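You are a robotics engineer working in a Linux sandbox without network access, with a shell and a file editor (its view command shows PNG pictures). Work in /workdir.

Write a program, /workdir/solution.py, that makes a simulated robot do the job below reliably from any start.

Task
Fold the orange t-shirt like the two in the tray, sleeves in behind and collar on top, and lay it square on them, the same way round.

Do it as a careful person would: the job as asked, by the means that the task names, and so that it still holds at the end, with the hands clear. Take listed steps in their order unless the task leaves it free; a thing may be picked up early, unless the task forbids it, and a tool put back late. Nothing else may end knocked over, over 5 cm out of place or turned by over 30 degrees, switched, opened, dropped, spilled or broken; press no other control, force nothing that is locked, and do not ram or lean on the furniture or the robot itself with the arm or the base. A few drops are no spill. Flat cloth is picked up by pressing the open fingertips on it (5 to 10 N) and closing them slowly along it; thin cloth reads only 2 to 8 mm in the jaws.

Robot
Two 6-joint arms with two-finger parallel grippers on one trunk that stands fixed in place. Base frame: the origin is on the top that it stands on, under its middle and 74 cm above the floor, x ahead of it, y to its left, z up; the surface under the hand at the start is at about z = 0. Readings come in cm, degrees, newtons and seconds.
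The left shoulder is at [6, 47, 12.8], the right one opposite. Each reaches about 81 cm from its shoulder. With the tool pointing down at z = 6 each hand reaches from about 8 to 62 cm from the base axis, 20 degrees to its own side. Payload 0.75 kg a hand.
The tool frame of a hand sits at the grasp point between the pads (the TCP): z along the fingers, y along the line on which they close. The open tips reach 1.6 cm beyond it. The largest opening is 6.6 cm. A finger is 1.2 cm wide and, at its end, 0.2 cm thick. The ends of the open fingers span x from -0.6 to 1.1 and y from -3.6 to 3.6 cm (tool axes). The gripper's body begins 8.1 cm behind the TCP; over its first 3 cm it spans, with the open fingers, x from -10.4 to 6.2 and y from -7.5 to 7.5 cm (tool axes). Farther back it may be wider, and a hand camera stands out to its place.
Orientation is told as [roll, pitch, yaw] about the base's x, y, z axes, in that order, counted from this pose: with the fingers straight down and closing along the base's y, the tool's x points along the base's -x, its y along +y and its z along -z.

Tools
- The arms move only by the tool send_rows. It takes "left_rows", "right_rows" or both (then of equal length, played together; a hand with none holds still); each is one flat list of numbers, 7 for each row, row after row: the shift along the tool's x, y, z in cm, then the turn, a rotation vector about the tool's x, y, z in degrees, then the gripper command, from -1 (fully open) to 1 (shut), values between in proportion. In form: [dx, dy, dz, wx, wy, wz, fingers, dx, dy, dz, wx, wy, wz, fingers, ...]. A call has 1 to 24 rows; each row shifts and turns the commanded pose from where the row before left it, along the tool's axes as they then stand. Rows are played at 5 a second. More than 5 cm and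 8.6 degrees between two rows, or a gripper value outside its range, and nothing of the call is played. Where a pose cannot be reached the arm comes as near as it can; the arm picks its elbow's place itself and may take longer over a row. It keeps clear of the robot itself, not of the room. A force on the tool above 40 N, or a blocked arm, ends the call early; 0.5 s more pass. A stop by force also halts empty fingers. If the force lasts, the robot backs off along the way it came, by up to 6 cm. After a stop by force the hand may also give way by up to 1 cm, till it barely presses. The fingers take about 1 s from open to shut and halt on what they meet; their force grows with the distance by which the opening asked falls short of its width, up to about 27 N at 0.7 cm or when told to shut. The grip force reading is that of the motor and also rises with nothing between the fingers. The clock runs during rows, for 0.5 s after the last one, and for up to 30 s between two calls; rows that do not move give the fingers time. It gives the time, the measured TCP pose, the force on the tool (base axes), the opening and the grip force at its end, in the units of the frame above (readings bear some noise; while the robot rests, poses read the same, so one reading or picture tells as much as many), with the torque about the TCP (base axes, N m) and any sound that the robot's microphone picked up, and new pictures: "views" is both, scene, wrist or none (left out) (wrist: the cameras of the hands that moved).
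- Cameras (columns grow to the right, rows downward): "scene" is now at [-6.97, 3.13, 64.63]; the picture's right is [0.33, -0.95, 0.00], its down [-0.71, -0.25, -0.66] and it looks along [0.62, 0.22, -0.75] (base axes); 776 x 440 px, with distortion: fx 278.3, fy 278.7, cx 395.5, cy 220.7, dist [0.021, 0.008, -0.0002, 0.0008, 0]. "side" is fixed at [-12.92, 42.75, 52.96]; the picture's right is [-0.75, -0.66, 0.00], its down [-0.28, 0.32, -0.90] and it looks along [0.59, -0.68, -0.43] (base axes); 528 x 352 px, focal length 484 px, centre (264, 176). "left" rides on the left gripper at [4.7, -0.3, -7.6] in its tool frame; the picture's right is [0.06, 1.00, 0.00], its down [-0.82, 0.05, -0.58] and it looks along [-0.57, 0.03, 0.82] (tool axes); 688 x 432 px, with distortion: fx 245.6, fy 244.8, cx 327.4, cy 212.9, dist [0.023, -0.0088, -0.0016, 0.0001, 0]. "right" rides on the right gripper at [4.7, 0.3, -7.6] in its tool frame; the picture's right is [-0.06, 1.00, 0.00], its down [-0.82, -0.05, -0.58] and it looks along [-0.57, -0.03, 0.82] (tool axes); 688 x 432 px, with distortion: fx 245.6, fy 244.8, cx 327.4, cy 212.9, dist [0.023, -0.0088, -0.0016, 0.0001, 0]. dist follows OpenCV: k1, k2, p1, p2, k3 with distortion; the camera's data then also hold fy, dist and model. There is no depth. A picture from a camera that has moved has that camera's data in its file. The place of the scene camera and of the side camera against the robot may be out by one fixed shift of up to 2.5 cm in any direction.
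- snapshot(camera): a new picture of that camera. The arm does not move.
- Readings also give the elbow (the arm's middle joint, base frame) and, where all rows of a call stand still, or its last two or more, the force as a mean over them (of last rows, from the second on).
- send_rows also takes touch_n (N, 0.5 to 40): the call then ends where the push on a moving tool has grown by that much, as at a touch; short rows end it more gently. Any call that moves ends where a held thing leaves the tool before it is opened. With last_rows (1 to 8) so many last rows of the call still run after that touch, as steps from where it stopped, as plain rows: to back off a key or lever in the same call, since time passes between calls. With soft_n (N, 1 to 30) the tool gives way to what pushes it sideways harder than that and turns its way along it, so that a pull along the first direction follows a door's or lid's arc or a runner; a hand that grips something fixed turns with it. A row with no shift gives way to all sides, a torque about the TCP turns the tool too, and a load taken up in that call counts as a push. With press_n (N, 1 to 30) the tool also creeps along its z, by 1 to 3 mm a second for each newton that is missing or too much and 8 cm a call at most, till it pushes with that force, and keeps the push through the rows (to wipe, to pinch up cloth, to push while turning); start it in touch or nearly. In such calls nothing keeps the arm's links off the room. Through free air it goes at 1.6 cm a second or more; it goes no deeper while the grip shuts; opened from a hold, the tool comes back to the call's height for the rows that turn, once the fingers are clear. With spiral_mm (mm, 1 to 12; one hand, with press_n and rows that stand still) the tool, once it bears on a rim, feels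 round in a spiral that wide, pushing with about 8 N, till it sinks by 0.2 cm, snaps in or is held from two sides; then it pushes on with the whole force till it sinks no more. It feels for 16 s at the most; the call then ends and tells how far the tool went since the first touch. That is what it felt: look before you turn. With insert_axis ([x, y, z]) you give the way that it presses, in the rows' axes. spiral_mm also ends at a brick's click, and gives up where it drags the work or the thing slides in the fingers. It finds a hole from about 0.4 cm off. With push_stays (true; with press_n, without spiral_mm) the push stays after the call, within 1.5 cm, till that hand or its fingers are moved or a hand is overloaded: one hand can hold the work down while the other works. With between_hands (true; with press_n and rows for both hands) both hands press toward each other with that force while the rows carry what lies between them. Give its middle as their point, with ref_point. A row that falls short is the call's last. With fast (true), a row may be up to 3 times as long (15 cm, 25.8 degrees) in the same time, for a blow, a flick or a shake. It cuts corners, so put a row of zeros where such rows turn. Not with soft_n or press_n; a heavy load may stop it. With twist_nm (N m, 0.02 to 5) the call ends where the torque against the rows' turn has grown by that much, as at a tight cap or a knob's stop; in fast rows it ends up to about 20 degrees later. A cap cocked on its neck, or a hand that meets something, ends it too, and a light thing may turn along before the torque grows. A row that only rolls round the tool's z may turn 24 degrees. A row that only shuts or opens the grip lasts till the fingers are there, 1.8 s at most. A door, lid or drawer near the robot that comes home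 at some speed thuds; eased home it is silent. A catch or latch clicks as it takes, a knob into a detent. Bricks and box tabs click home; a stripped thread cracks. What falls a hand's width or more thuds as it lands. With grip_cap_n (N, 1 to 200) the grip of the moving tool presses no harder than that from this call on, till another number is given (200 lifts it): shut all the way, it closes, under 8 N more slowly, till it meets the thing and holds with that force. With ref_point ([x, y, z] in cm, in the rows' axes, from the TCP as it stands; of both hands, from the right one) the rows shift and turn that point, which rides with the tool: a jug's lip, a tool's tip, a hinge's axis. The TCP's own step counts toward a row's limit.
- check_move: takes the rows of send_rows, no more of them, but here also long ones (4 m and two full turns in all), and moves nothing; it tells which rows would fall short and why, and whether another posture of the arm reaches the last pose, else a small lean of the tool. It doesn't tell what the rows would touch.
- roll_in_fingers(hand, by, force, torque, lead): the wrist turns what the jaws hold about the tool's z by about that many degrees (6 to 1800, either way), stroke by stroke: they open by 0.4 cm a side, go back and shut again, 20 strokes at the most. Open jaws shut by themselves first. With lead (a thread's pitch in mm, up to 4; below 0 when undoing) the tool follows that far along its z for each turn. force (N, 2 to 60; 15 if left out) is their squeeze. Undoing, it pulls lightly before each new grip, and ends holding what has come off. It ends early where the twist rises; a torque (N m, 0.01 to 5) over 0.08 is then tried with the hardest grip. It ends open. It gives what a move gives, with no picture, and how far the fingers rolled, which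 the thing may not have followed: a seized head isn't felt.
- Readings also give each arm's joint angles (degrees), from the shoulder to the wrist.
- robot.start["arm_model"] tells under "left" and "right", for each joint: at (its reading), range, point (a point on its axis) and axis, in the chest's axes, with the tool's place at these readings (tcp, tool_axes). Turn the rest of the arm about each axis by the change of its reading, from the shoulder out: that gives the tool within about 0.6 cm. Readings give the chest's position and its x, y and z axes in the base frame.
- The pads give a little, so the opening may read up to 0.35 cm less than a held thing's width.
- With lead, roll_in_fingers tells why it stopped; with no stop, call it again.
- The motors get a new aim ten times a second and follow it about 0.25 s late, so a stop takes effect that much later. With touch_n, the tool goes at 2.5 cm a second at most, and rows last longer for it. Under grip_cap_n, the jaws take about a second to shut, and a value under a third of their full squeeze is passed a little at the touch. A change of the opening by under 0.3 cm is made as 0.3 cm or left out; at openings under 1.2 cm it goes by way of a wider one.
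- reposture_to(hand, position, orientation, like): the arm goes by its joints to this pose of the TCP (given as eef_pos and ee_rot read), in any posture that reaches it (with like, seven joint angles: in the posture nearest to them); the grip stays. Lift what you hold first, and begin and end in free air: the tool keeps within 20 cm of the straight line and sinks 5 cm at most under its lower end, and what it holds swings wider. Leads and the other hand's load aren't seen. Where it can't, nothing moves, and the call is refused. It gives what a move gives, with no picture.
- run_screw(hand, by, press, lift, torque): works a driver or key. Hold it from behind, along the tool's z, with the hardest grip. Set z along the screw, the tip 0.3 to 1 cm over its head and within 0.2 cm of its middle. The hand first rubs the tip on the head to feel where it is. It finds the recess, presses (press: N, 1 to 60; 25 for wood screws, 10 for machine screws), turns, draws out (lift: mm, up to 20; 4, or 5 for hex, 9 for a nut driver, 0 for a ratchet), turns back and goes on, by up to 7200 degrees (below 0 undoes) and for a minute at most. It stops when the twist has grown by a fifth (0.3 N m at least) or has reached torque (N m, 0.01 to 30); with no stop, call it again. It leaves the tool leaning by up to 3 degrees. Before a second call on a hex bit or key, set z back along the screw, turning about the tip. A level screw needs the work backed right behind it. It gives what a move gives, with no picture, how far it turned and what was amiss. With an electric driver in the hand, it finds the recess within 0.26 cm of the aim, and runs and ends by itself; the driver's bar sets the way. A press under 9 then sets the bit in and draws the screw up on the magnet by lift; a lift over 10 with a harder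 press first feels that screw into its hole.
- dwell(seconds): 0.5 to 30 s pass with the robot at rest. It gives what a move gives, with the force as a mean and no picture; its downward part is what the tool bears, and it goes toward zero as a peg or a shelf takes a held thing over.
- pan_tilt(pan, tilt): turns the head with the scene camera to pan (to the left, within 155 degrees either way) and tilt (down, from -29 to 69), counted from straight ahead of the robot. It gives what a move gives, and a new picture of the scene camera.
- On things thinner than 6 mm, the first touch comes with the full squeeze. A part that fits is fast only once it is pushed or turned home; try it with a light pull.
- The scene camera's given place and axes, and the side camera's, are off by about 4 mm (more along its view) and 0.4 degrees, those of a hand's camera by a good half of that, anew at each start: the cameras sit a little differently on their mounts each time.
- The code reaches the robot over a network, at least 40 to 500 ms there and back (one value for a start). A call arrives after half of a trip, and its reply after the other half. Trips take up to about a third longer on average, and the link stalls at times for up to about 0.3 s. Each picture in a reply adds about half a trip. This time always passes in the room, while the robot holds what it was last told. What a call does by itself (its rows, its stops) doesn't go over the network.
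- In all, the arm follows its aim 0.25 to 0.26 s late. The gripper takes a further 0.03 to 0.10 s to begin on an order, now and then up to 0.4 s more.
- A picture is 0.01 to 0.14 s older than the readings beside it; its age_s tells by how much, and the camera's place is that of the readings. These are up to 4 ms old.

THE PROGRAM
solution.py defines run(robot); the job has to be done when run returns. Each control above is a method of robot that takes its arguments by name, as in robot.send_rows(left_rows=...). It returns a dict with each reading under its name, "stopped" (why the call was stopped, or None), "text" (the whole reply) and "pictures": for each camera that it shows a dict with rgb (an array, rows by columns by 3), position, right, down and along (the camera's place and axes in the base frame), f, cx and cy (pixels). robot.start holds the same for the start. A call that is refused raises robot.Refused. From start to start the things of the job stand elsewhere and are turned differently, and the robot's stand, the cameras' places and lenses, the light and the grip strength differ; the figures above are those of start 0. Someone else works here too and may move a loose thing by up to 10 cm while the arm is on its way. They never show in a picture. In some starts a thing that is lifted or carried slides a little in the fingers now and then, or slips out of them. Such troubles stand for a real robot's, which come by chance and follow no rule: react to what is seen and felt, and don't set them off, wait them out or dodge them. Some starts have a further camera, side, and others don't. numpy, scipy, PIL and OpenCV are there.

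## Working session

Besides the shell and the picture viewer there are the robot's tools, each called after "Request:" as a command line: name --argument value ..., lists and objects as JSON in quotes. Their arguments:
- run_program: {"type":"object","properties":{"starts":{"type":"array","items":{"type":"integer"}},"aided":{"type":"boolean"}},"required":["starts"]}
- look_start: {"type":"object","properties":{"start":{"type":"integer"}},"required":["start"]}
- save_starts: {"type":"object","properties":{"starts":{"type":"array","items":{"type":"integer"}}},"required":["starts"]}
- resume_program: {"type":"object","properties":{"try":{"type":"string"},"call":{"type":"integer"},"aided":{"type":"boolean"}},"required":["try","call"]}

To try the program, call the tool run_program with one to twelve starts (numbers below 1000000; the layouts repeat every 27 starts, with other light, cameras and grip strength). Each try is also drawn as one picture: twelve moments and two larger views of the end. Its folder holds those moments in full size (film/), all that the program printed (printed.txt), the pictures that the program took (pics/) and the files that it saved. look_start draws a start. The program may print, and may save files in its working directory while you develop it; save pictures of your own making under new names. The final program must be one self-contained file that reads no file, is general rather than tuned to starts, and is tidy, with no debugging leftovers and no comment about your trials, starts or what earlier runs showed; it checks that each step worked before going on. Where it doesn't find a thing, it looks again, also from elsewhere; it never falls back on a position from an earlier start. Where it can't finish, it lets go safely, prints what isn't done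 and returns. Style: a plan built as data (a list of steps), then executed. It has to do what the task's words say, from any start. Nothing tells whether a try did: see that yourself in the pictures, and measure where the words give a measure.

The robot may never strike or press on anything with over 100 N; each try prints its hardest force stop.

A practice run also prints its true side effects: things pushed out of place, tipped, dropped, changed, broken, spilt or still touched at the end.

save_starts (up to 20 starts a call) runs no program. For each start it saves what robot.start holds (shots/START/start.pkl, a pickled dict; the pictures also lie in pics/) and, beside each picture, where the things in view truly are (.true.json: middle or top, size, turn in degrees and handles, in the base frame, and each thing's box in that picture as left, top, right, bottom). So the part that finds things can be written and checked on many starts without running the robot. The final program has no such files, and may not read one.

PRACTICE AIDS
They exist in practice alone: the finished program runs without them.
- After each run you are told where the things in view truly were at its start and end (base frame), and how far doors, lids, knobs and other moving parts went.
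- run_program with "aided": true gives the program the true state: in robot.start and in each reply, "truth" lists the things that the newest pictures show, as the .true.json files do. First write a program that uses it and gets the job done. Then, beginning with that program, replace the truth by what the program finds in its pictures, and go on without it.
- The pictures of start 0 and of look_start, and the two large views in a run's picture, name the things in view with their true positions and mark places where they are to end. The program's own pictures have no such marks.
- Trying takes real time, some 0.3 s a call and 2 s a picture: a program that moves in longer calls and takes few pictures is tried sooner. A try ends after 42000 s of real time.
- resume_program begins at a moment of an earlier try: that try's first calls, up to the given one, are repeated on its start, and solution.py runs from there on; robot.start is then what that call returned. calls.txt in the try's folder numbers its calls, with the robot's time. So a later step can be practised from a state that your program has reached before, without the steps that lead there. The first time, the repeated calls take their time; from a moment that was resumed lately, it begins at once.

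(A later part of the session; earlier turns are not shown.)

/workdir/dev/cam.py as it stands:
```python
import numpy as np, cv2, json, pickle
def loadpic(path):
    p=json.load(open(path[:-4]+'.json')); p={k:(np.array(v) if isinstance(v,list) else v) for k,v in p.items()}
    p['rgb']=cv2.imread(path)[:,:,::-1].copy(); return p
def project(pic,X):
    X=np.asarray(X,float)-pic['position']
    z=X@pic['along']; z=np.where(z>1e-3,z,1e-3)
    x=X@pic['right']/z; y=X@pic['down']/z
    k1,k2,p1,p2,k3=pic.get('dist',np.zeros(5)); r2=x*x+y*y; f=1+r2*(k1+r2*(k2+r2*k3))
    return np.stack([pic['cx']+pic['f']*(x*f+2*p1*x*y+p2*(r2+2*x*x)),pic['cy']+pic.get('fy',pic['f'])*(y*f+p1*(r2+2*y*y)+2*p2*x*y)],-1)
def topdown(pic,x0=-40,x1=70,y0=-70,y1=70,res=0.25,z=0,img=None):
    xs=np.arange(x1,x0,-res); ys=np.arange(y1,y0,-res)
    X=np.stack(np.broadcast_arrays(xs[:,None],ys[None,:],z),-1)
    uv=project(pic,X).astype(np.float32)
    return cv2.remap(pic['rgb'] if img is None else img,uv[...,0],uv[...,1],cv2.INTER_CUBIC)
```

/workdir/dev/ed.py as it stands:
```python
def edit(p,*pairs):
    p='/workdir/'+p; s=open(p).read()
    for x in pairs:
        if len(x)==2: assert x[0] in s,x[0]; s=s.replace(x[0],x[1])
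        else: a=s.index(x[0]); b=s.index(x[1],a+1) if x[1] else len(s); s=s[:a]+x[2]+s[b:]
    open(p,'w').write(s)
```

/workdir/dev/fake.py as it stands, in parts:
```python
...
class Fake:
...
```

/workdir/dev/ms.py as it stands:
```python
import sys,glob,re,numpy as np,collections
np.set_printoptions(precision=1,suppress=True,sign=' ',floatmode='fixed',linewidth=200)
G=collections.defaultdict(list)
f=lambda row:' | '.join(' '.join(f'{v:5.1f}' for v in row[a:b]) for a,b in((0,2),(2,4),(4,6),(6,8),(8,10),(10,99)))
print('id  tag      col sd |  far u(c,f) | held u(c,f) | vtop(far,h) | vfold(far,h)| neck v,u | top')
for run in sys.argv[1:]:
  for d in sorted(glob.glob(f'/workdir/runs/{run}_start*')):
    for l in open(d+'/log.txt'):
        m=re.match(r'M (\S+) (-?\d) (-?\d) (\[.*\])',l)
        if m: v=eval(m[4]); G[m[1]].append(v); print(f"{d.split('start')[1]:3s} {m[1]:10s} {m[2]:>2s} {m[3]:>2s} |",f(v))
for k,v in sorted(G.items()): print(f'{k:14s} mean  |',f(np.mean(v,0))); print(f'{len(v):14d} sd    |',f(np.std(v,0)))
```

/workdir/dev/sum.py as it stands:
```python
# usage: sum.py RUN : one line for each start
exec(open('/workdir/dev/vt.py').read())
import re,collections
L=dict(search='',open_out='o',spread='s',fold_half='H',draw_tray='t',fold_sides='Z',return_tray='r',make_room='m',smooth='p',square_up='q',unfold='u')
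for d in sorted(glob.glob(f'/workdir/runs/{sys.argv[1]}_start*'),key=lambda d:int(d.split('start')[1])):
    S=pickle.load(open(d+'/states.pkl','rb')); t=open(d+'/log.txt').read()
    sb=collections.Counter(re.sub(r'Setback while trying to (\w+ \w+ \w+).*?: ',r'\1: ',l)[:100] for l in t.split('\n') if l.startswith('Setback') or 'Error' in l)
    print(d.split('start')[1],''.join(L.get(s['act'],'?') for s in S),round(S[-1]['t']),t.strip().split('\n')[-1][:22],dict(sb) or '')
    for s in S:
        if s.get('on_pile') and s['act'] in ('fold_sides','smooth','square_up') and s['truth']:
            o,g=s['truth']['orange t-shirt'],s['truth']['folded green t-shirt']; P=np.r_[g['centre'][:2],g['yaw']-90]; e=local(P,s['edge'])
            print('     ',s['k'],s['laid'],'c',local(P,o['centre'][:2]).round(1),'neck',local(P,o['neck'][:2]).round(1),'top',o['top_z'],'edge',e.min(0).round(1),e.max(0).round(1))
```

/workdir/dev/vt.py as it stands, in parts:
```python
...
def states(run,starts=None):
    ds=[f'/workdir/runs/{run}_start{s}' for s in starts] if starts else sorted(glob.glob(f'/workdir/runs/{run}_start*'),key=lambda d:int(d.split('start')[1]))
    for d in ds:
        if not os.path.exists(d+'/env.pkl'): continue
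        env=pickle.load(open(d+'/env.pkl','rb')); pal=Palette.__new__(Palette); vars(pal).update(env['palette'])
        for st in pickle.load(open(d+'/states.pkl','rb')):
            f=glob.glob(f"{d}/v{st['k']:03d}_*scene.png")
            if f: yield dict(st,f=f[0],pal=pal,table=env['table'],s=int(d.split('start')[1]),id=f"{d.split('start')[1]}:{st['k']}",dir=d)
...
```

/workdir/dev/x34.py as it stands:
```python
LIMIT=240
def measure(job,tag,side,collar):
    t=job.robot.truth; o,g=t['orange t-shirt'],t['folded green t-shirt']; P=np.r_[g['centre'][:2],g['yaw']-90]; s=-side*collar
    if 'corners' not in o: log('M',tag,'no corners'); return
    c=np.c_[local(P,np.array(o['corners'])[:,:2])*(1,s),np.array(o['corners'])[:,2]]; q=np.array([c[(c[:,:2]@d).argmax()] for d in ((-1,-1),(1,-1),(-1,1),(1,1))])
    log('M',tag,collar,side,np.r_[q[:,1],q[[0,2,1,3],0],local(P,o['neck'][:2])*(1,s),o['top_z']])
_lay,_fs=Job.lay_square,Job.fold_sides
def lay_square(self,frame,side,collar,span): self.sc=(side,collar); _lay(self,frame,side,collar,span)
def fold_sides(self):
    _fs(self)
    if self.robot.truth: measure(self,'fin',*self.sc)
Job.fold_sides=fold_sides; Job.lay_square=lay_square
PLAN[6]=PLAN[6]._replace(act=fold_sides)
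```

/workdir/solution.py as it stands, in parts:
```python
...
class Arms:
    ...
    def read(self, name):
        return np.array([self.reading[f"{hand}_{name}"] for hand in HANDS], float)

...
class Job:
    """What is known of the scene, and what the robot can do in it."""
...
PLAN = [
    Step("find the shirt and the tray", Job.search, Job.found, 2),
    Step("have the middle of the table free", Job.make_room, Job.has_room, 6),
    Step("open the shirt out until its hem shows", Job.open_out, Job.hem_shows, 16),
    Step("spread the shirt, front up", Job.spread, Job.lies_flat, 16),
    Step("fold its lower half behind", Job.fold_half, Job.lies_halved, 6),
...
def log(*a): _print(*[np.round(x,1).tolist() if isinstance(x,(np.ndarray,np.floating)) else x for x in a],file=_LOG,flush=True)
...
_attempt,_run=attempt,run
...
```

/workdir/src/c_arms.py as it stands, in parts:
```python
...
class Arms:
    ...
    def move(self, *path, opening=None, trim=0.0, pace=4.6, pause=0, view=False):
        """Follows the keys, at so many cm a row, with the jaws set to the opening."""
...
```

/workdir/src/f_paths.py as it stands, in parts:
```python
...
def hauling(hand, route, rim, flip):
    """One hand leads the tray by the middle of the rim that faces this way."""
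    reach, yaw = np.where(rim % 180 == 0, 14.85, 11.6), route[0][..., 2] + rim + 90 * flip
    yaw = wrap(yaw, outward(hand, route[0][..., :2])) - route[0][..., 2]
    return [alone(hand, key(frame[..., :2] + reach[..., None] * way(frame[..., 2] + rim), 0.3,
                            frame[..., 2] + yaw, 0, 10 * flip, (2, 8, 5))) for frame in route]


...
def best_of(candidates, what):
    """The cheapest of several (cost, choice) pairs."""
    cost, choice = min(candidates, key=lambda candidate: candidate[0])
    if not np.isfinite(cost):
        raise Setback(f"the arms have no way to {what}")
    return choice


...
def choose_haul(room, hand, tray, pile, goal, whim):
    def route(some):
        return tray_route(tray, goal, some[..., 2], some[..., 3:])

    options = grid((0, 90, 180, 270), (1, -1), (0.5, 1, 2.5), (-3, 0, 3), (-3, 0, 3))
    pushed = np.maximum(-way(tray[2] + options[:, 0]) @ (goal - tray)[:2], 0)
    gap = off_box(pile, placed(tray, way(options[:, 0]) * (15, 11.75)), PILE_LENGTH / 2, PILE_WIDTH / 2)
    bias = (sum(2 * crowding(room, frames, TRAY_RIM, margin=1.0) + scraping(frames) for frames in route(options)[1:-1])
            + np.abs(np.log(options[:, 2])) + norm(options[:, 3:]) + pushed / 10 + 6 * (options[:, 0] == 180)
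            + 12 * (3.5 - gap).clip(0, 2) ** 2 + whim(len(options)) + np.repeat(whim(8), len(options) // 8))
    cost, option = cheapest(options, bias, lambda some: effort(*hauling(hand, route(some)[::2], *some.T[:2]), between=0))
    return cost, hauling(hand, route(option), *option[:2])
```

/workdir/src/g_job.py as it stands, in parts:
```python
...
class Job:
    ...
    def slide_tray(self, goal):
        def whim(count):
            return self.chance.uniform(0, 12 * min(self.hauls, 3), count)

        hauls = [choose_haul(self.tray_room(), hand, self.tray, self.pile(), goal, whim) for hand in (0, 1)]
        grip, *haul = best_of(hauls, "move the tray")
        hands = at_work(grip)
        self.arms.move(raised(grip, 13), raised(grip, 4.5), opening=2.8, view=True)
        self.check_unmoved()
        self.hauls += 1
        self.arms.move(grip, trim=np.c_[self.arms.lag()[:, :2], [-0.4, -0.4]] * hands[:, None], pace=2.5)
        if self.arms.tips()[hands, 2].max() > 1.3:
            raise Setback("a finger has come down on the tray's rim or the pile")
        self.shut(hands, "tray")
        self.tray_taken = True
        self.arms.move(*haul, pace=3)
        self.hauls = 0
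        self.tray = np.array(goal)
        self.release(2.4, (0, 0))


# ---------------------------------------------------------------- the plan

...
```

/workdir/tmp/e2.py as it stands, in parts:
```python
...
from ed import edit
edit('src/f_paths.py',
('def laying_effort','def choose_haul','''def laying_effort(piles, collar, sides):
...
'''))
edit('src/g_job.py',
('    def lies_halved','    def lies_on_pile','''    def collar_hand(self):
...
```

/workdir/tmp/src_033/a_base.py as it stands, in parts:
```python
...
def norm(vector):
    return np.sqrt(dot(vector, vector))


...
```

```bash
cd /workdir && cat > dev/dry.py <<'E'
# usage: dry.py 032_start65 : runs solution.py against the pictures of an earlier try
import sys,glob; sys.path.insert(0,'/workdir/dev')
exec(open('/workdir/solution.py').read())
from fake import Fake
from cam import loadpic
measure=lambda *a:None
for src in sys.argv[1:]:
    d='/workdir/runs/'+src; seq=[sorted(glob.glob(f"{d}/v{st['k']:03d}_*scene.png"))[0] for st in pickle.load(open(d+'/states.pkl','rb'))]
    class F(Fake):
        def out(s,cam=None):
            r=Fake.out(s,cam); r['pictures']={'scene':s.pic}; r['left_gripper_width']=r['right_gripper_width']=.3; r['left_wrist_force']=r['right_wrist_force']=[0,0,20]; return r
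    f=F(int(src.split('start')[1])%27,lambda s:None); _look=Job.look
    def look(job):
        if not seq: raise TimeUp
        f.pic=loadpic(seq.pop(0)); _look(job)
    Job.look=look
    def attempt(job,act,name):
        t=time.time(); t0=f.t; _attempt(job,act,name); log(act.__name__,f'cpu {time.time()-t:.1f} sim {f.t-t0:.0f}',[int(bool(s.holds(job))) for s in PLAN],job.tray)
    try: _run(f)
    except TimeUp: pass
    Job.look=_look
E
python3 dev/dry.py 032_start65 033_start58 033_start57 2>&1 | cut -c1-200
```

```text
search cpu 0.7 sim 3 [1, 1, 0, 0, 0, 0, 0, 0] [35.2, 44.3, 10.5]
open_out cpu 1.6 sim 19 [1, 1, 1, 0, 0, 0, 0, 0] [35.2, 44.3, 10.5]
spread cpu 1.4 sim 19 [1, 1, 0, 1, 0, 0, 0, 0] [35.2, 44.3, 10.6]
fold_half cpu 2.3 sim 18 [1, 1, 0, 0, 1, 0, 0, 0] [35.2, 44.3, 10.6]
draw_tray cpu 1.7 sim 18 [1, 0, 0, 0, 1, 1, 0, 0] [31.2, 22.7, 69.7]
Setback while trying to fold the sleeves in behind and lay the shirt on the pile: the shirt doesn't show on the pile
fold_sides cpu 1.7 sim 25 [1, 0, 0, 0, 0, 0, 1, 0] [31.1, 22.7, 69.8]
return_tray cpu 2.0 sim 12 [1, 1, 0, 0, 0, 0, 1, 1] [35.1, 43.6, 13.2]
The shirt lies folded on the pile, and the tray is in its place.
search cpu 0.6 sim 3 [1, 1, 0, 0, 0, 0, 0, 0] [33.7, 36.9, 8.8]
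open_out cpu 1.5 sim 19 [1, 1, 1, 0, 0, 0, 0, 0] [33.7, 36.9, 8.8]
spread cpu 1.4 sim 19 [1, 1, 1, 0, 0, 0, 0, 0] [33.7, 36.9, 8.8]
spread cpu 1.4 sim 19 [1, 1, 0, 1, 0, 0, 0, 0] [33.7, 36.9, 8.8]
fold_half cpu 2.5 sim 19 [1, 1, 0, 0, 1, 0, 0, 0] [33.7, 36.9, 8.8]
draw_tray cpu 1.7 sim 18 [1, 1, 0, 0, 1, 0, 0, 0] [33.3, 35.5, 11.7]
draw_tray cpu 1.7 sim 18 [1, 1, 0, 0, 1, 0, 0, 0] [33.4, 35.1, 12.4]
draw_tray cpu 1.7 sim 18 [1, 0, 0, 0, 1, 1, 0, 0] [32.3, 21.8, 60.6]
Setback while trying to fold the sleeves in behind and lay the shirt on the pile: the shirt doesn't show on the pile
fold_sides cpu 1.6 sim 25 [1, 0, 0, 0, 0, 0, 0, 0] [32.5, 22.2, 60.4]
search cpu 0.6 sim 3 [1, 0, 0, 0, 0, 0, 0, 0] [28.0, 8.0, -57.6]
make_room cpu 1.3 sim 14 [1, 1, 0, 0, 0, 0, 0, 0] [6.7, 19.2, -30.1]
open_out cpu 1.6 sim 21 [1, 1, 1, 0, 0, 0, 0, 0] [6.6, 19.2, -30.2]
spread cpu 1.4 sim 21 [1, 1, 0, 0, 0, 0, 0, 0] [6.8, 19.3, -29.8]
open_out cpu 1.6 sim 21 [1, 1, 0, 0, 0, 0, 0, 0] [1.7, 19.1, -34.5]
open_out cpu 1.6 sim 21 [1, 1, 0, 1, 0, 0, 0, 0] [1.7, 19.1, -34.4]
fold_half cpu 1.9 sim 21 [1, 1, 0, 0, 1, 0, 0, 0] [1.7, 19.0, -34.8]
draw_tray cpu 1.6 sim 15 [1, 1, 0, 0, 1, 0, 0, 0] [3.5, 18.9, 138.7]
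draw_tray cpu 1.4 sim 16 [1, 0, 0, 0, 1, 1, 0, 0] [21.9, 21.8, 66.1]
Setback while trying to fold the sleeves in behind and lay the shirt on the pile: the shirt doesn't show on the pile
```

```bash
cd /workdir && cat > tmp/e3.py <<'E'
import sys; sys.path.insert(0,'dev')
from ed import edit
edit('src/f_paths.py',('    return cost, hauling(hand, route(option), *option[:2])','    return cost, (route(option), hauling(hand, route(option), *option[:2]))'))
edit('src/g_job.py',
('grip, *haul = best_of(hauls','route, (grip, *haul) = best_of(hauls'),
('''        self.arms.move(*haul, pace=3)
        self.hauls = 0
        self.tray = np.array(goal)
''','''        try:
            self.arms.move(*haul, pace=3)
        finally:
            misses = (np.array([grip, *haul]) - self.arms.keys)[:, hands.argmax(), :4] * (1, 1, 0, 0.25)
            self.tray = route[norm(misses).argmin()]
        self.hauls = 0
'''))
E
python3 tmp/e3.py; dev/build.sh dev/x34.py && python3 dev/dry.py 032_start65 2>&1 | cut -c1-200
```

```text
search cpu 0.6 sim 3 [1, 1, 0, 0, 0, 0, 0, 0] [35.2, 44.3, 10.5]
open_out cpu 1.6 sim 19 [1, 1, 1, 0, 0, 0, 0, 0] [35.2, 44.3, 10.5]
spread cpu 1.4 sim 19 [1, 1, 0, 1, 0, 0, 0, 0] [35.2, 44.3, 10.6]
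fold_half cpu 2.4 sim 18 [1, 1, 0, 0, 1, 0, 0, 0] [35.2, 44.3, 10.6]
draw_tray cpu 1.7 sim 18 [1, 0, 0, 0, 1, 1, 0, 0] [31.2, 22.7, 69.7]
Setback while trying to fold the sleeves in behind and lay the shirt on the pile: the shirt doesn't show on the pile
fold_sides cpu 1.8 sim 25 [1, 0, 0, 0, 0, 0, 1, 0] [31.1, 22.7, 69.8]
return_tray cpu 2.1 sim 12 [1, 1, 0, 0, 0, 0, 1, 1] [35.1, 43.6, 13.2]
The shirt lies folded on the pile, and the tray is in its place.
```

Request:
run_program --starts '[81,82,83,85,86,87,88,89,90,91,93,94]' --aided true

```text
start 81: the program ran to its end; ended at 155 s after 62 calls; force stops 0; side effects: none; picture: runs/034_start81/film.png
truly, at the start (base frame, cm): orange t-shirt middle [31.6, -2.0, 3.4], its own corners (two of the hem, then the upper outer ends) [[34.9, 1.8, 0.1], [32.6, -4.4, 0.1], [31.4, -11.4, 0.1], [30.4, 5.8, 0.1]], the middle of its top edge [31.8, -5.3, 6.2], 18% lying open; folded green t-shirt middle [35.6, 38.9, 3.5], turned 86.0 degrees; folded blue t-shirt middle [34.6, 38.9, 1.4], turned 84.0 degrees; ironing tray middle [36.3, 38.4, 0.7], turned 85.0 degrees
truly, at the end (base frame, cm): orange t-shirt middle [35.8, 38.2, 5.8], its own corners (two of the hem, then the upper outer ends) [[25.5, 34.4, 4.7], [29.8, 41.5, 5.7], [36.2, 36.1, 4.7], [33.1, 40.1, 6.0]], the middle of its top edge [24.6, 39.3, 4.7], 28% lying open; folded green t-shirt middle [35.3, 38.0, 3.5], turned 88.0 degrees; folded blue t-shirt middle [34.3, 37.8, 1.4], turned 86.0 degrees; ironing tray middle [36.0, 37.5, 0.7], turned 87.0 degrees

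start 82: the program ran to its end; ended at 175 s after 71 calls; force stops 0; side effects: none; picture: runs/034_start82/film.png
truly, at the start (base frame, cm): orange t-shirt middle [26.5, -2.3, 3.4], its own corners (two of the hem, then the upper outer ends) [[27.7, 2.6, 0.1], [28.3, -4.1, 0.1], [30.4, -10.9, 0.1], [21.9, 4.2, 0.1]], the middle of its top edge [28.0, -5.2, 6.2], 18% lying open; folded green t-shirt middle [33.9, 35.4, 3.5], turned 93.0 degrees; folded blue t-shirt middle [32.7, 34.4, 1.4], turned 90.0 degrees; ironing tray middle [34.6, 35.0, 0.7], turned 92.0 degrees
truly, at the end (base frame, cm): orange t-shirt middle [33.6, 33.7, 5.7], its own corners (two of the hem, then the upper outer ends) [[24.7, 29.1, 4.7], [26.0, 33.4, 4.7], [35.0, 30.7, 5.1], [28.7, 35.4, 6.1]], the middle of its top edge [22.4, 33.9, 4.6], 29% lying open; folded green t-shirt middle [33.7, 33.9, 3.5], turned 97.0 degrees; folded blue t-shirt middle [32.5, 32.8, 1.4], turned 94.0 degrees; ironing tray middle [34.4, 33.5, 0.7], turned 95.0 degrees

start 83: the program ran to its end; ended at 168 s after 63 calls; force stops 0; side effects: none; picture: runs/034_start83/film.png
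truly, at the start (base frame, cm): orange t-shirt middle [35.4, -10.6, 3.4], its own corners (two of the hem, then the upper outer ends) [[38.4, -6.6, 0.1], [36.5, -13.0, 0.1], [35.9, -20.0, 0.1], [33.5, -2.9, 0.1]], the middle of its top edge [35.8, -13.9, 6.2], 18% lying open; folded green t-shirt middle [35.9, 30.4, 3.5], turned 90.0 degrees; folded blue t-shirt middle [34.9, 30.5, 1.4], turned 88.0 degrees; ironing tray middle [36.6, 29.9, 0.7], turned 89.0 degrees
truly, at the end (base frame, cm): orange t-shirt middle [36.5, 28.2, 5.8], its own corners (two of the hem, then the upper outer ends) [[29.0, 24.1, 4.8], [36.4, 24.0, 5.5], [35.3, 27.2, 5.0], [33.4, 29.0, 6.4]], the middle of its top edge [24.3, 26.3, 4.5], 32% lying open; folded green t-shirt middle [35.9, 28.2, 3.5], turned 98.0 degrees; folded blue t-shirt middle [34.9, 27.7, 1.4], turned 95.0 degrees; ironing tray middle [36.6, 27.8, 0.7], turned 97.0 degrees

start 85: the program ran to its end; ended at 198 s after 77 calls; force stops 1, the hardest at 41 N; side effects: none; picture: runs/034_start85/film.png
truly, at the start (base frame, cm): orange t-shirt middle [32.2, 1.9, 3.4], its own corners (two of the hem, then the upper outer ends) [[34.0, 6.6, 0.1], [33.9, -0.1, 0.1], [35.1, -7.1, 0.1], [28.4, 8.9, 0.1]], the middle of its top edge [33.4, -1.2, 6.2], 18% lying open; folded green t-shirt middle [33.0, 37.0, 3.5], turned 100.0 degrees; folded blue t-shirt middle [31.9, 35.8, 1.4], turned 98.0 degrees; ironing tray middle [33.7, 36.6, 0.7], turned 99.0 degrees
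truly, at the end (base frame, cm): orange t-shirt middle [33.3, 35.8, 5.7], its own corners (two of the hem, then the upper outer ends) [[25.5, 28.5, 4.7], [25.2, 35.4, 4.7], [33.3, 34.5, 4.7], [30.3, 36.1, 5.8]], the middle of its top edge [22.4, 34.0, 4.5], 29% lying open; folded green t-shirt middle [33.6, 35.8, 3.5], turned 103.0 degrees; folded blue t-shirt middle [32.6, 34.6, 1.4], turned 100.0 degrees; ironing tray middle [34.4, 35.6, 0.7], turned 101.0 degrees

start 86: the program ran to its end; ended at 165 s after 61 calls; force stops 0; side effects: wash tray was pushed out of place; picture: runs/034_start86/film.png
truly, at the start (base frame, cm): orange t-shirt middle [38.2, 10.7, 3.4], its own corners (two of the hem, then the upper outer ends) [[40.7, 15.0, 0.1], [39.6, 8.5, 0.1], [39.7, 1.3, 0.1], [35.5, 18.1, 0.1]], the middle of its top edge [38.9, 7.4, 6.2], 18% lying open; folded green t-shirt middle [39.9, 44.2, 3.5], turned 90.0 degrees; folded blue t-shirt middle [38.9, 44.3, 1.4], turned 87.0 degrees; ironing tray middle [40.6, 43.8, 0.7], turned 89.0 degrees
truly, at the end (base frame, cm): orange t-shirt middle [34.0, 24.2, 5.8], its own corners (two of the hem, then the upper outer ends) [[29.4, 33.4, 5.4], [35.0, 29.6, 5.8], [34.2, 27.1, 5.4], [36.5, 25.6, 6.4]], the middle of its top edge [35.1, 35.4, 5.0], 30% lying open; folded green t-shirt middle [34.3, 26.2, 3.5], turned -7.0 degrees; folded blue t-shirt middle [34.4, 27.2, 1.4], turned -10.0 degrees; ironing tray middle [33.7, 25.7, 0.7], turned -8.0 degrees

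start 87: the program ran to its end; ended at 145 s after 56 calls; force stops 0; side effects: wash tray was pushed out of place; picture: runs/034_start87/film.png
truly, at the start (base frame, cm): orange t-shirt middle [27.5, 0.1, 3.4], its own corners (two of the hem, then the upper outer ends) [[29.6, 4.7, 0.1], [29.1, -1.9, 0.1], [29.9, -9.0, 0.1], [24.2, 7.3, 0.1]], the middle of its top edge [28.6, -3.0, 6.2], 18% lying open; folded green t-shirt middle [36.1, 35.9, 3.5], turned 83.0 degrees; folded blue t-shirt middle [35.2, 36.0, 1.4], turned 81.0 degrees; ironing tray middle [36.8, 35.3, 0.7], turned 82.0 degrees
truly, at the end (base frame, cm): orange t-shirt middle [30.1, 22.1, 5.5], its own corners (two of the hem, then the upper outer ends) [[29.0, 13.6, 5.0], [24.1, 16.5, 4.7], [30.5, 21.7, 5.3], [25.9, 19.1, 5.7]], the middle of its top edge [23.9, 12.2, 4.4], 29% lying open; folded green t-shirt middle [33.2, 20.1, 3.5], turned 146.0 degrees; folded blue t-shirt middle [33.3, 19.4, 1.4], turned 143.0 degrees; ironing tray middle [33.9, 20.4, 0.7], turned 145.0 degrees

start 88: the program ran to its end; ended at 180 s after 70 calls; force stops 0; side effects: none; picture: runs/034_start88/film.png
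truly, at the start (base frame, cm): orange t-shirt middle [31.3, 2.3, 3.4], its own corners (two of the hem, then the upper outer ends) [[33.1, 7.0, 0.1], [33.0, 0.4, 0.1], [34.3, -6.6, 0.1], [27.5, 9.3, 0.1]], the middle of its top edge [32.6, -0.8, 6.2], 18% lying open; folded green t-shirt middle [36.1, 44.7, 3.5], turned 100.0 degrees; folded blue t-shirt middle [35.0, 43.5, 1.4], turned 97.0 degrees; ironing tray middle [36.8, 44.4, 0.7], turned 98.0 degrees
truly, at the end (base frame, cm): orange t-shirt middle [36.4, 42.4, 5.6], its own corners (two of the hem, then the upper outer ends) [[29.2, 33.7, 5.0], [26.7, 43.9, 4.7], [34.4, 41.0, 5.1], [33.9, 43.8, 5.8]], the middle of its top edge [25.8, 39.1, 4.7], 30% lying open; folded green t-shirt middle [36.2, 42.7, 3.5], turned 105.0 degrees; folded blue t-shirt middle [35.2, 41.5, 1.4], turned 102.0 degrees; ironing tray middle [36.9, 42.4, 0.7], turned 104.0 degrees

start 89: the program ran to its end; ended at 161 s after 62 calls; force stops 0; side effects: none; picture: runs/034_start89/film.png
truly, at the start (base frame, cm): orange t-shirt middle [26.8, -15.5, 3.4], its own corners (two of the hem, then the upper outer ends) [[28.5, -10.7, 0.1], [28.6, -17.4, 0.1], [30.0, -24.4, 0.1], [22.8, -8.6, 0.1]], the middle of its top edge [28.2, -18.5, 6.2], 18% lying open; folded green t-shirt middle [35.6, 29.0, 3.5], turned 108.0 degrees; folded blue t-shirt middle [34.8, 28.3, 1.4], turned 106.0 degrees; ironing tray middle [36.4, 28.8, 0.7], turned 107.0 degrees
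truly, at the end (base frame, cm): orange t-shirt middle [35.4, 29.3, 5.7], its own corners (two of the hem, then the upper outer ends) [[27.4, 23.9, 5.4], [25.3, 29.1, 4.7], [35.5, 25.7, 5.1], [31.7, 31.0, 5.4]], the middle of its top edge [25.1, 25.8, 4.9], 29% lying open; folded green t-shirt middle [35.4, 29.5, 3.5], turned 109.0 degrees; folded blue t-shirt middle [34.6, 28.8, 1.4], turned 107.0 degrees; ironing tray middle [36.2, 29.3, 0.7], turned 108.0 degrees

start 90: the program ran to its end; ended at 138 s after 52 calls; force stops 0; side effects: wash tray was pushed out of place; picture: runs/034_start90/film.png
truly, at the start (base frame, cm): orange t-shirt middle [39.3, -2.4, 3.4], its own corners (two of the hem, then the upper outer ends) [[41.2, 2.3, 0.1], [41.0, -4.3, 0.1], [42.1, -11.4, 0.1], [35.7, 4.7, 0.1]], the middle of its top edge [40.5, -5.4, 6.2], 18% lying open; folded green t-shirt middle [34.8, 41.9, 3.5], turned 78.0 degrees; folded blue t-shirt middle [33.8, 41.8, 1.4], turned 75.0 degrees; ironing tray middle [35.3, 41.3, 0.7], turned 77.0 degrees
truly, at the end (base frame, cm): orange t-shirt middle [30.7, 25.9, 5.7], its own corners (two of the hem, then the upper outer ends) [[29.3, 34.8, 5.0], [34.2, 34.0, 4.7], [29.3, 27.2, 5.2], [33.5, 27.3, 6.2]], the middle of its top edge [33.1, 36.6, 4.7], 29% lying open; folded green t-shirt middle [31.4, 27.3, 3.5], turned -6.0 degrees; folded blue t-shirt middle [31.6, 28.3, 1.4], turned -9.0 degrees; ironing tray middle [30.9, 26.8, 0.7], turned -8.0 degrees

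start 91: the program ran to its end; ended at 228 s after 91 calls; force stops 1, the hardest at 47 N; side effects: wash tray was pushed out of place; picture: runs/034_start91/film.png
truly, at the start (base frame, cm): orange t-shirt middle [28.3, -14.4, 3.4], its own corners (two of the hem, then the upper outer ends) [[31.8, -10.8, 0.1], [29.1, -16.9, 0.1], [27.5, -23.8, 0.1], [27.5, -6.5, 0.1]], the middle of its top edge [28.2, -17.7, 6.2], 18% lying open; folded green t-shirt middle [31.0, 26.4, 3.5], turned 76.0 degrees; folded blue t-shirt middle [30.0, 26.4, 1.4], turned 73.0 degrees; ironing tray middle [31.5, 25.8, 0.7], turned 74.0 degrees
truly, at the end (base frame, cm): orange t-shirt middle [27.6, 21.4, 5.6], its own corners (two of the hem, then the upper outer ends) [[23.2, 30.5, 5.0], [29.8, 30.4, 4.7], [25.2, 24.2, 4.7], [30.0, 19.9, 5.8]], the middle of its top edge [24.2, 32.1, 5.1], 29% lying open; folded green t-shirt middle [28.2, 22.8, 3.5], turned 5.0 degrees; folded blue t-shirt middle [27.5, 24.1, 1.4], turned 2.0 degrees; ironing tray middle [27.8, 22.2, 0.7], turned 4.0 degrees

start 93: the program ran to its end; ended at 25 s after 15 calls; force stops 0; side effects: none; picture: runs/034_start93/film.png
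truly, at the start (base frame, cm): orange t-shirt middle [37.8, -5.2, 3.4], its own corners (two of the hem, then the upper outer ends) [[41.3, -1.5, 0.1], [38.7, -7.7, 0.1], [37.2, -14.6, 0.1], [36.9, 2.7, 0.1]], the middle of its top edge [37.9, -8.5, 6.2], 18% lying open; folded green t-shirt middle [30.9, 37.5, 3.5], turned 89.0 degrees; folded blue t-shirt middle [29.9, 37.6, 1.4], turned 87.0 degrees; ironing tray middle [31.6, 37.0, 0.7], turned 88.0 degrees
truly, at the end (base frame, cm): orange t-shirt middle [37.8, -5.2, 3.4], its own corners (two of the hem, then the upper outer ends) [[41.3, -1.5, 0.1], [38.7, -7.7, 0.1], [37.2, -14.6, 0.1], [36.9, 2.7, 0.1]], the middle of its top edge [37.9, -8.5, 6.2], 18% lying open; folded green t-shirt middle [30.9, 37.5, 3.5], turned 89.0 degrees; folded blue t-shirt middle [29.9, 37.6, 1.4], turned 87.0 degrees; ironing tray middle [31.6, 37.0, 0.7], turned 88.0 degrees

start 94: the program ran to its end; ended at 187 s after 75 calls; force stops 0; side effects: none; picture: runs/034_start94/film.png
truly, at the start (base frame, cm): orange t-shirt middle [37.4, -10.7, 3.4], its own corners (two of the hem, then the upper outer ends) [[33.8, -7.2, 0.1], [39.9, -9.9, 0.1], [46.8, -11.6, 0.1], [29.5, -11.4, 0.1]], the middle of its top edge [40.7, -10.8, 6.2], 18% lying open; folded green t-shirt middle [13.1, 22.6, 3.5], turned 136.0 degrees; folded blue t-shirt middle [12.7, 21.5, 1.4], turned 134.0 degrees; ironing tray middle [14.0, 22.7, 0.7], turned 135.0 degrees
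truly, at the end (base frame, cm): orange t-shirt middle [15.1, 21.4, 5.7], its own corners (two of the hem, then the upper outer ends) [[13.7, 12.3, 5.2], [12.5, 16.8, 5.8], [15.9, 18.4, 4.7], [11.7, 19.9, 5.8]], the middle of its top edge [5.0, 13.9, 4.5], 31% lying open; folded green t-shirt middle [14.3, 21.5, 3.5], turned 137.0 degrees; folded blue t-shirt middle [14.0, 20.4, 1.4], turned 134.0 degrees; ironing tray middle [15.1, 21.6, 0.7], turned 136.0 degrees
```

```bash
cd /workdir; python3 dev/sum.py 034; python3 dev/ms.py 034; grep -H LAY runs/034_start*/log.txt | sed 's/runs.034_start//; s/.log.txt//'; python3 dev/packets.py 034; cat runs/034_start93/log.txt | head -30
```

```text
81 osHtZr 155 The shirt lies folded  
      55 True c [0.4 0.2] neck [-10.7   1. ] top 8.7 edge [-12.2  -9. ] [10.4 10.1]
82 ossHtZr 175 The shirt lies folded  
      64 True c [-0.1 -0.2] neck [-11.2   1.3] top 8.1 edge [-12.9  -9.4] [11.6  9.7]
83 osHtZr 168 The shirt lies folded  
      56 True c [ 0.7 -0.1] neck [-11.7  -0.1] top 8.2 edge [-13.7  -9.9] [11.9 10.1]
85 ossHttZr 198 The shirt lies folded  {'draw the tray: stopped in row 5 (left hand): the force on the tool passed its limit at 41 N (the rea': 1}
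      70 True c [-0.4  0. ] neck [-11.3   0.7] top 7.9 edge [-13.   -9.5] [10.6 10.2]
86 osHtZ 165 TIME UP 
      61 False c [ 2.  -0.1] neck [-9.2 -0.3] top 8.2 edge [ -8.9 -10.5] [11.9  9.6]
87 osHtZ 145 TIME UP 
      56 False c [-0.1  3.7] neck [-11.7   3.3] top 8.2 edge [-13.1  -7.1] [10.8 13.1]
88 ossHtZr 180 The shirt lies folded  
      63 True c [ 0.1 -0.4] neck [-11.   -0.8] top 7.8 edge [-12.9 -10.2] [10.5 10.2]
89 osHtZr 161 The shirt lies folded  
      55 True c [-0.1 -0.2] neck [-11.   0.] top 8.1 edge [-12.7  -9.6] [10.1 10.8]
90 osHtZ 137 TIME UP 
      52 False c [ 1.5 -0.5] neck [-9.4  0.7] top 7.9 edge [ -9.4 -10.2] [12.2  9. ]
91 ossossHtZ 228 TIME UP {'spread the shirt: stopped in row 1 (left hand): the force on the tool passed its limit at 47 N (the ': 1}
      91 False c [ 1.3 -0.7] neck [-9.6 -3.2] top 7.9 edge [-10.4 -11.8] [11.9  9.6]
93  18 Not done: find the shi 
94 oooHtZr 187 The shirt lies folded  {'open the shirt: a hand has no hold on the shirt': 1}
      68 True c [ 0.5 -0.5] neck [-11.9   1.5] top 7.7 edge [-13.5  -9.6] [11.9 10. ]
id  tag      col sd |  far u(c,f) | held u(c,f) | vtop(far,h) | vfold(far,h)| neck v,u | top
81  fin        -1 -1 |  -9.9  -8.8 |   9.4   9.5 |  -9.7  -9.6 |   8.4   9.9 | -10.7  -1.0 |   8.7
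82  fin        -1 -1 |  -9.2  -8.6 |  10.1   8.8 | -10.5 -10.7 |  10.1   9.2 | -11.2  -1.3 |   8.1
83  fin        -1 -1 |  -8.7  -7.5 |  10.6   9.3 | -11.6  -9.5 |  11.1  10.6 | -11.7   0.1 |   8.2
85  fin        -1 -1 |  -9.4  -8.3 |   9.1   9.0 | -11.0 -11.0 |   9.8   9.3 | -11.3  -0.7 |   7.9
86  fin         1  1 | -10.3  -8.4 |  10.1   9.7 |  -7.1  -7.9 |  10.8  11.7 |  -9.2   0.3 |   8.2
87  fin        -1 -1 | -12.2 -12.0 |   7.6   3.6 |  -9.7  -9.5 |   8.9  10.5 | -11.7  -3.3 |   8.2
88  fin        -1 -1 |  -9.8  -9.0 |  10.4   9.5 | -10.6  -9.6 |   9.0  10.2 | -11.0   0.8 |   7.8
89  fin        -1 -1 |  -8.9  -8.9 |   9.7   8.5 | -10.9  -9.3 |   9.1   9.7 | -11.0  -0.0 |   8.1
90  fin         1  1 |  -9.6  -6.9 |  10.0  10.1 |  -7.8  -8.7 |  11.4  10.6 |  -9.4  -0.7 |   7.9
91  fin         1  1 |  -8.7  -8.6 |   9.3  10.4 |  -9.4  -9.3 |  10.1  10.9 |  -9.6   3.2 |   7.9
94  fin        -1 -1 |  -9.3  -7.2 |   9.2   9.9 | -10.9 -10.3 |  11.2  10.0 | -11.9  -1.5 |   7.7
fin            mean  |  -9.6  -8.6 |   9.6   8.9 |  -9.9  -9.6 |  10.0  10.2 | -10.8  -0.4 |   8.1
            11 sd    |   0.9   1.3 |   0.8   1.8 |   1.3   0.8 |   1.0   0.7 |   0.9   1.5 |   0.3
81:LAY -1 -1 [0.0, 0.0, 0.0] [-0.0, 0.0, 0.6] [[-0.6, -0.5], [0.2, 1.0], [0.8, 1.3], [-0.4, -1.4]] True
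81:LAY -1 -1 [0.0, -0.2, -0.4] [0.3, -0.1, 0.2] [[-0.1, -0.2], [-0.1, 1.0], [0.3, 0.6], [-0.2, -1.2]] True
82:LAY -1 -1 [0.0, 0.0, 0.0] [0.6, -0.3, 2.0] [[0.4, -0.2], [0.7, 1.0], [3.1, 0.8], [-0.9, -0.9]] True
82:LAY -1 -1 [-0.9, 2.1, -1.2] [-0.0, 0.0, 0.6] [[-0.6, -0.5], [0.7, 1.0], [1.6, -0.4], [0.3, 0.1]] True
83:LAY -1 -1 [0.0, 0.0, 0.0] [0.2, 0.0, 1.0] [[-0.3, -0.2], [0.9, 1.5], [2.3, 2.3], [0.3, -1.4]] True
83:LAY -1 -1 [-0.3, -0.2, -0.6] [0.1, 0.4, 0.4] [[-0.8, 0.0], [0.9, 1.2], [1.6, 1.3], [0.8, -0.4]] True
85:LAY -1 -1 [0.0, 0.0, 0.0] [-0.0, -0.5, 2.0] [[-0.1, -1.0], [0.2, 1.0], [3.1, 1.6], [-0.9, -0.4]] True
85:LAY -1 -1 [0.0, 2.8, -1.2] [0.2, -0.2, 0.2] [[-0.1, -0.5], [0.4, 1.0], [1.1, -0.2], [0.6, 0.8]] True
86:LAY 1 1 [0.0, 0.0, 0.0] [-0.9, -0.1, -0.8] [[-1.3, -1.5], [-2.6, -5.2], [-2.4, -4.7], [-0.9, -1.9]] True
86:LAY 1 1 [1.4, 0.6, 0.4] [0.5, 1.3, 0.0] [[-1.3, 1.2], [-1.8, -4.0], [-1.2, -3.2], [-1.2, -2.2]] True
86:LAY 1 1 [0.6, -7.1, 0.4] [0.7, 0.3, 0.5] [[-0.1, 0.5], [-1.8, -3.0], [-1.2, -1.7], [-2.2, -2.4]] True
87:LAY -1 -1 [0.0, 0.0, 0.0] [-1.5, -0.2, 1.5] [[-1.8, -2.2], [0.4, 0.5], [1.1, 1.6], [-1.9, -1.7]] True
87:LAY -1 -1 [2.3, 1.3, -0.9] [0.3, -0.3, -0.1] [[0.2, -0.5], [0.7, 0.2], [-0.2, -0.2], [0.1, -0.4]] True
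88:LAY -1 -1 [0.0, 0.0, 0.0] [-0.5, -1.0, 0.6] [[-0.1, -2.0], [1.2, 1.2], [1.1, 1.8], [-0.2, -1.9]] True
88:LAY -1 -1 [0.8, 5.8, -0.4] [0.2, -0.5, 0.2] [[0.2, -0.8], [1.2, 1.2], [1.1, 1.1], [0.6, -1.2]] True
89:LAY -1 -1 [0.0, 0.0, 0.0] [0.8, -0.6, 1.0] [[0.9, -0.2], [-0.1, 1.2], [1.8, 1.6], [-0.2, -0.9]] True
89:LAY -1 -1 [-1.3, 3.6, -0.6] [0.6, -0.3, -0.1] [[0.4, -0.2], [-0.1, 1.2], [0.3, 0.1], [0.6, -0.4]] True
90:LAY 1 1 [0.0, 0.0, 0.0] [0.5, 0.5, -0.1] [[-0.6, 0.5], [-2.3, -4.2], [-1.2, -3.4], [-0.9, -2.4]] True
91:LAY 1 1 [0.0, 0.0, 0.0] [-1.0, -0.7, -1.0] [[-0.8, -2.2], [-1.6, 4.2], [-2.4, 0.8], [-0.4, -2.7]] True
91:LAY 1 1 [1.5, 4.3, 0.6] [0.6, 1.4, 0.8] [[-1.3, 1.5], [-0.1, 4.2], [0.1, 2.3], [-1.4, -1.9]] True
91:LAY 1 1 [0.6, -4.1, 0.2] [-0.5, 0.0, 0.1] [[-1.1, -1.0], [-0.8, 4.5], [-1.4, 1.1], [-1.7, -1.7]] True
94:LAY -1 -1 [0.0, 0.0, 0.0] [0.7, -0.5, 1.4] [[0.7, -0.2], [-0.1, 0.2], [2.8, 1.3], [0.1, 0.6]] True
94:LAY -1 -1 [-1.1, 2.8, -0.8] [-0.7, -0.6, 0.1] [[-0.6, -1.8], [-0.1, 0.2], [1.3, 0.3], [1.1, 1.3]] True
18
>>> search
1 look.park t=2.3
2 attempt.look t=3.8
3 attempt.look t=5.6
4 attempt.look t=7.6
5 attempt.look t=9.3
>>> search
6 look.park t=10.4
7 attempt.look t=11.8
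8 attempt.look t=13.6
9 attempt.look t=15.6
10 attempt.look t=17.2
>>> search
11 look.park t=18.4
12 attempt.look t=19.7
13 attempt.look t=21.5
14 attempt.look t=23.4
15 attempt.look t=25.1
Not done: find the shirt and the tray; have the middle of the table free; open the shirt out until its hem shows; spread the shirt, front up; fold its lower half behind; draw the tray within reach of both hands; fold the sleeves in behind and lay the shirt on the pile
```

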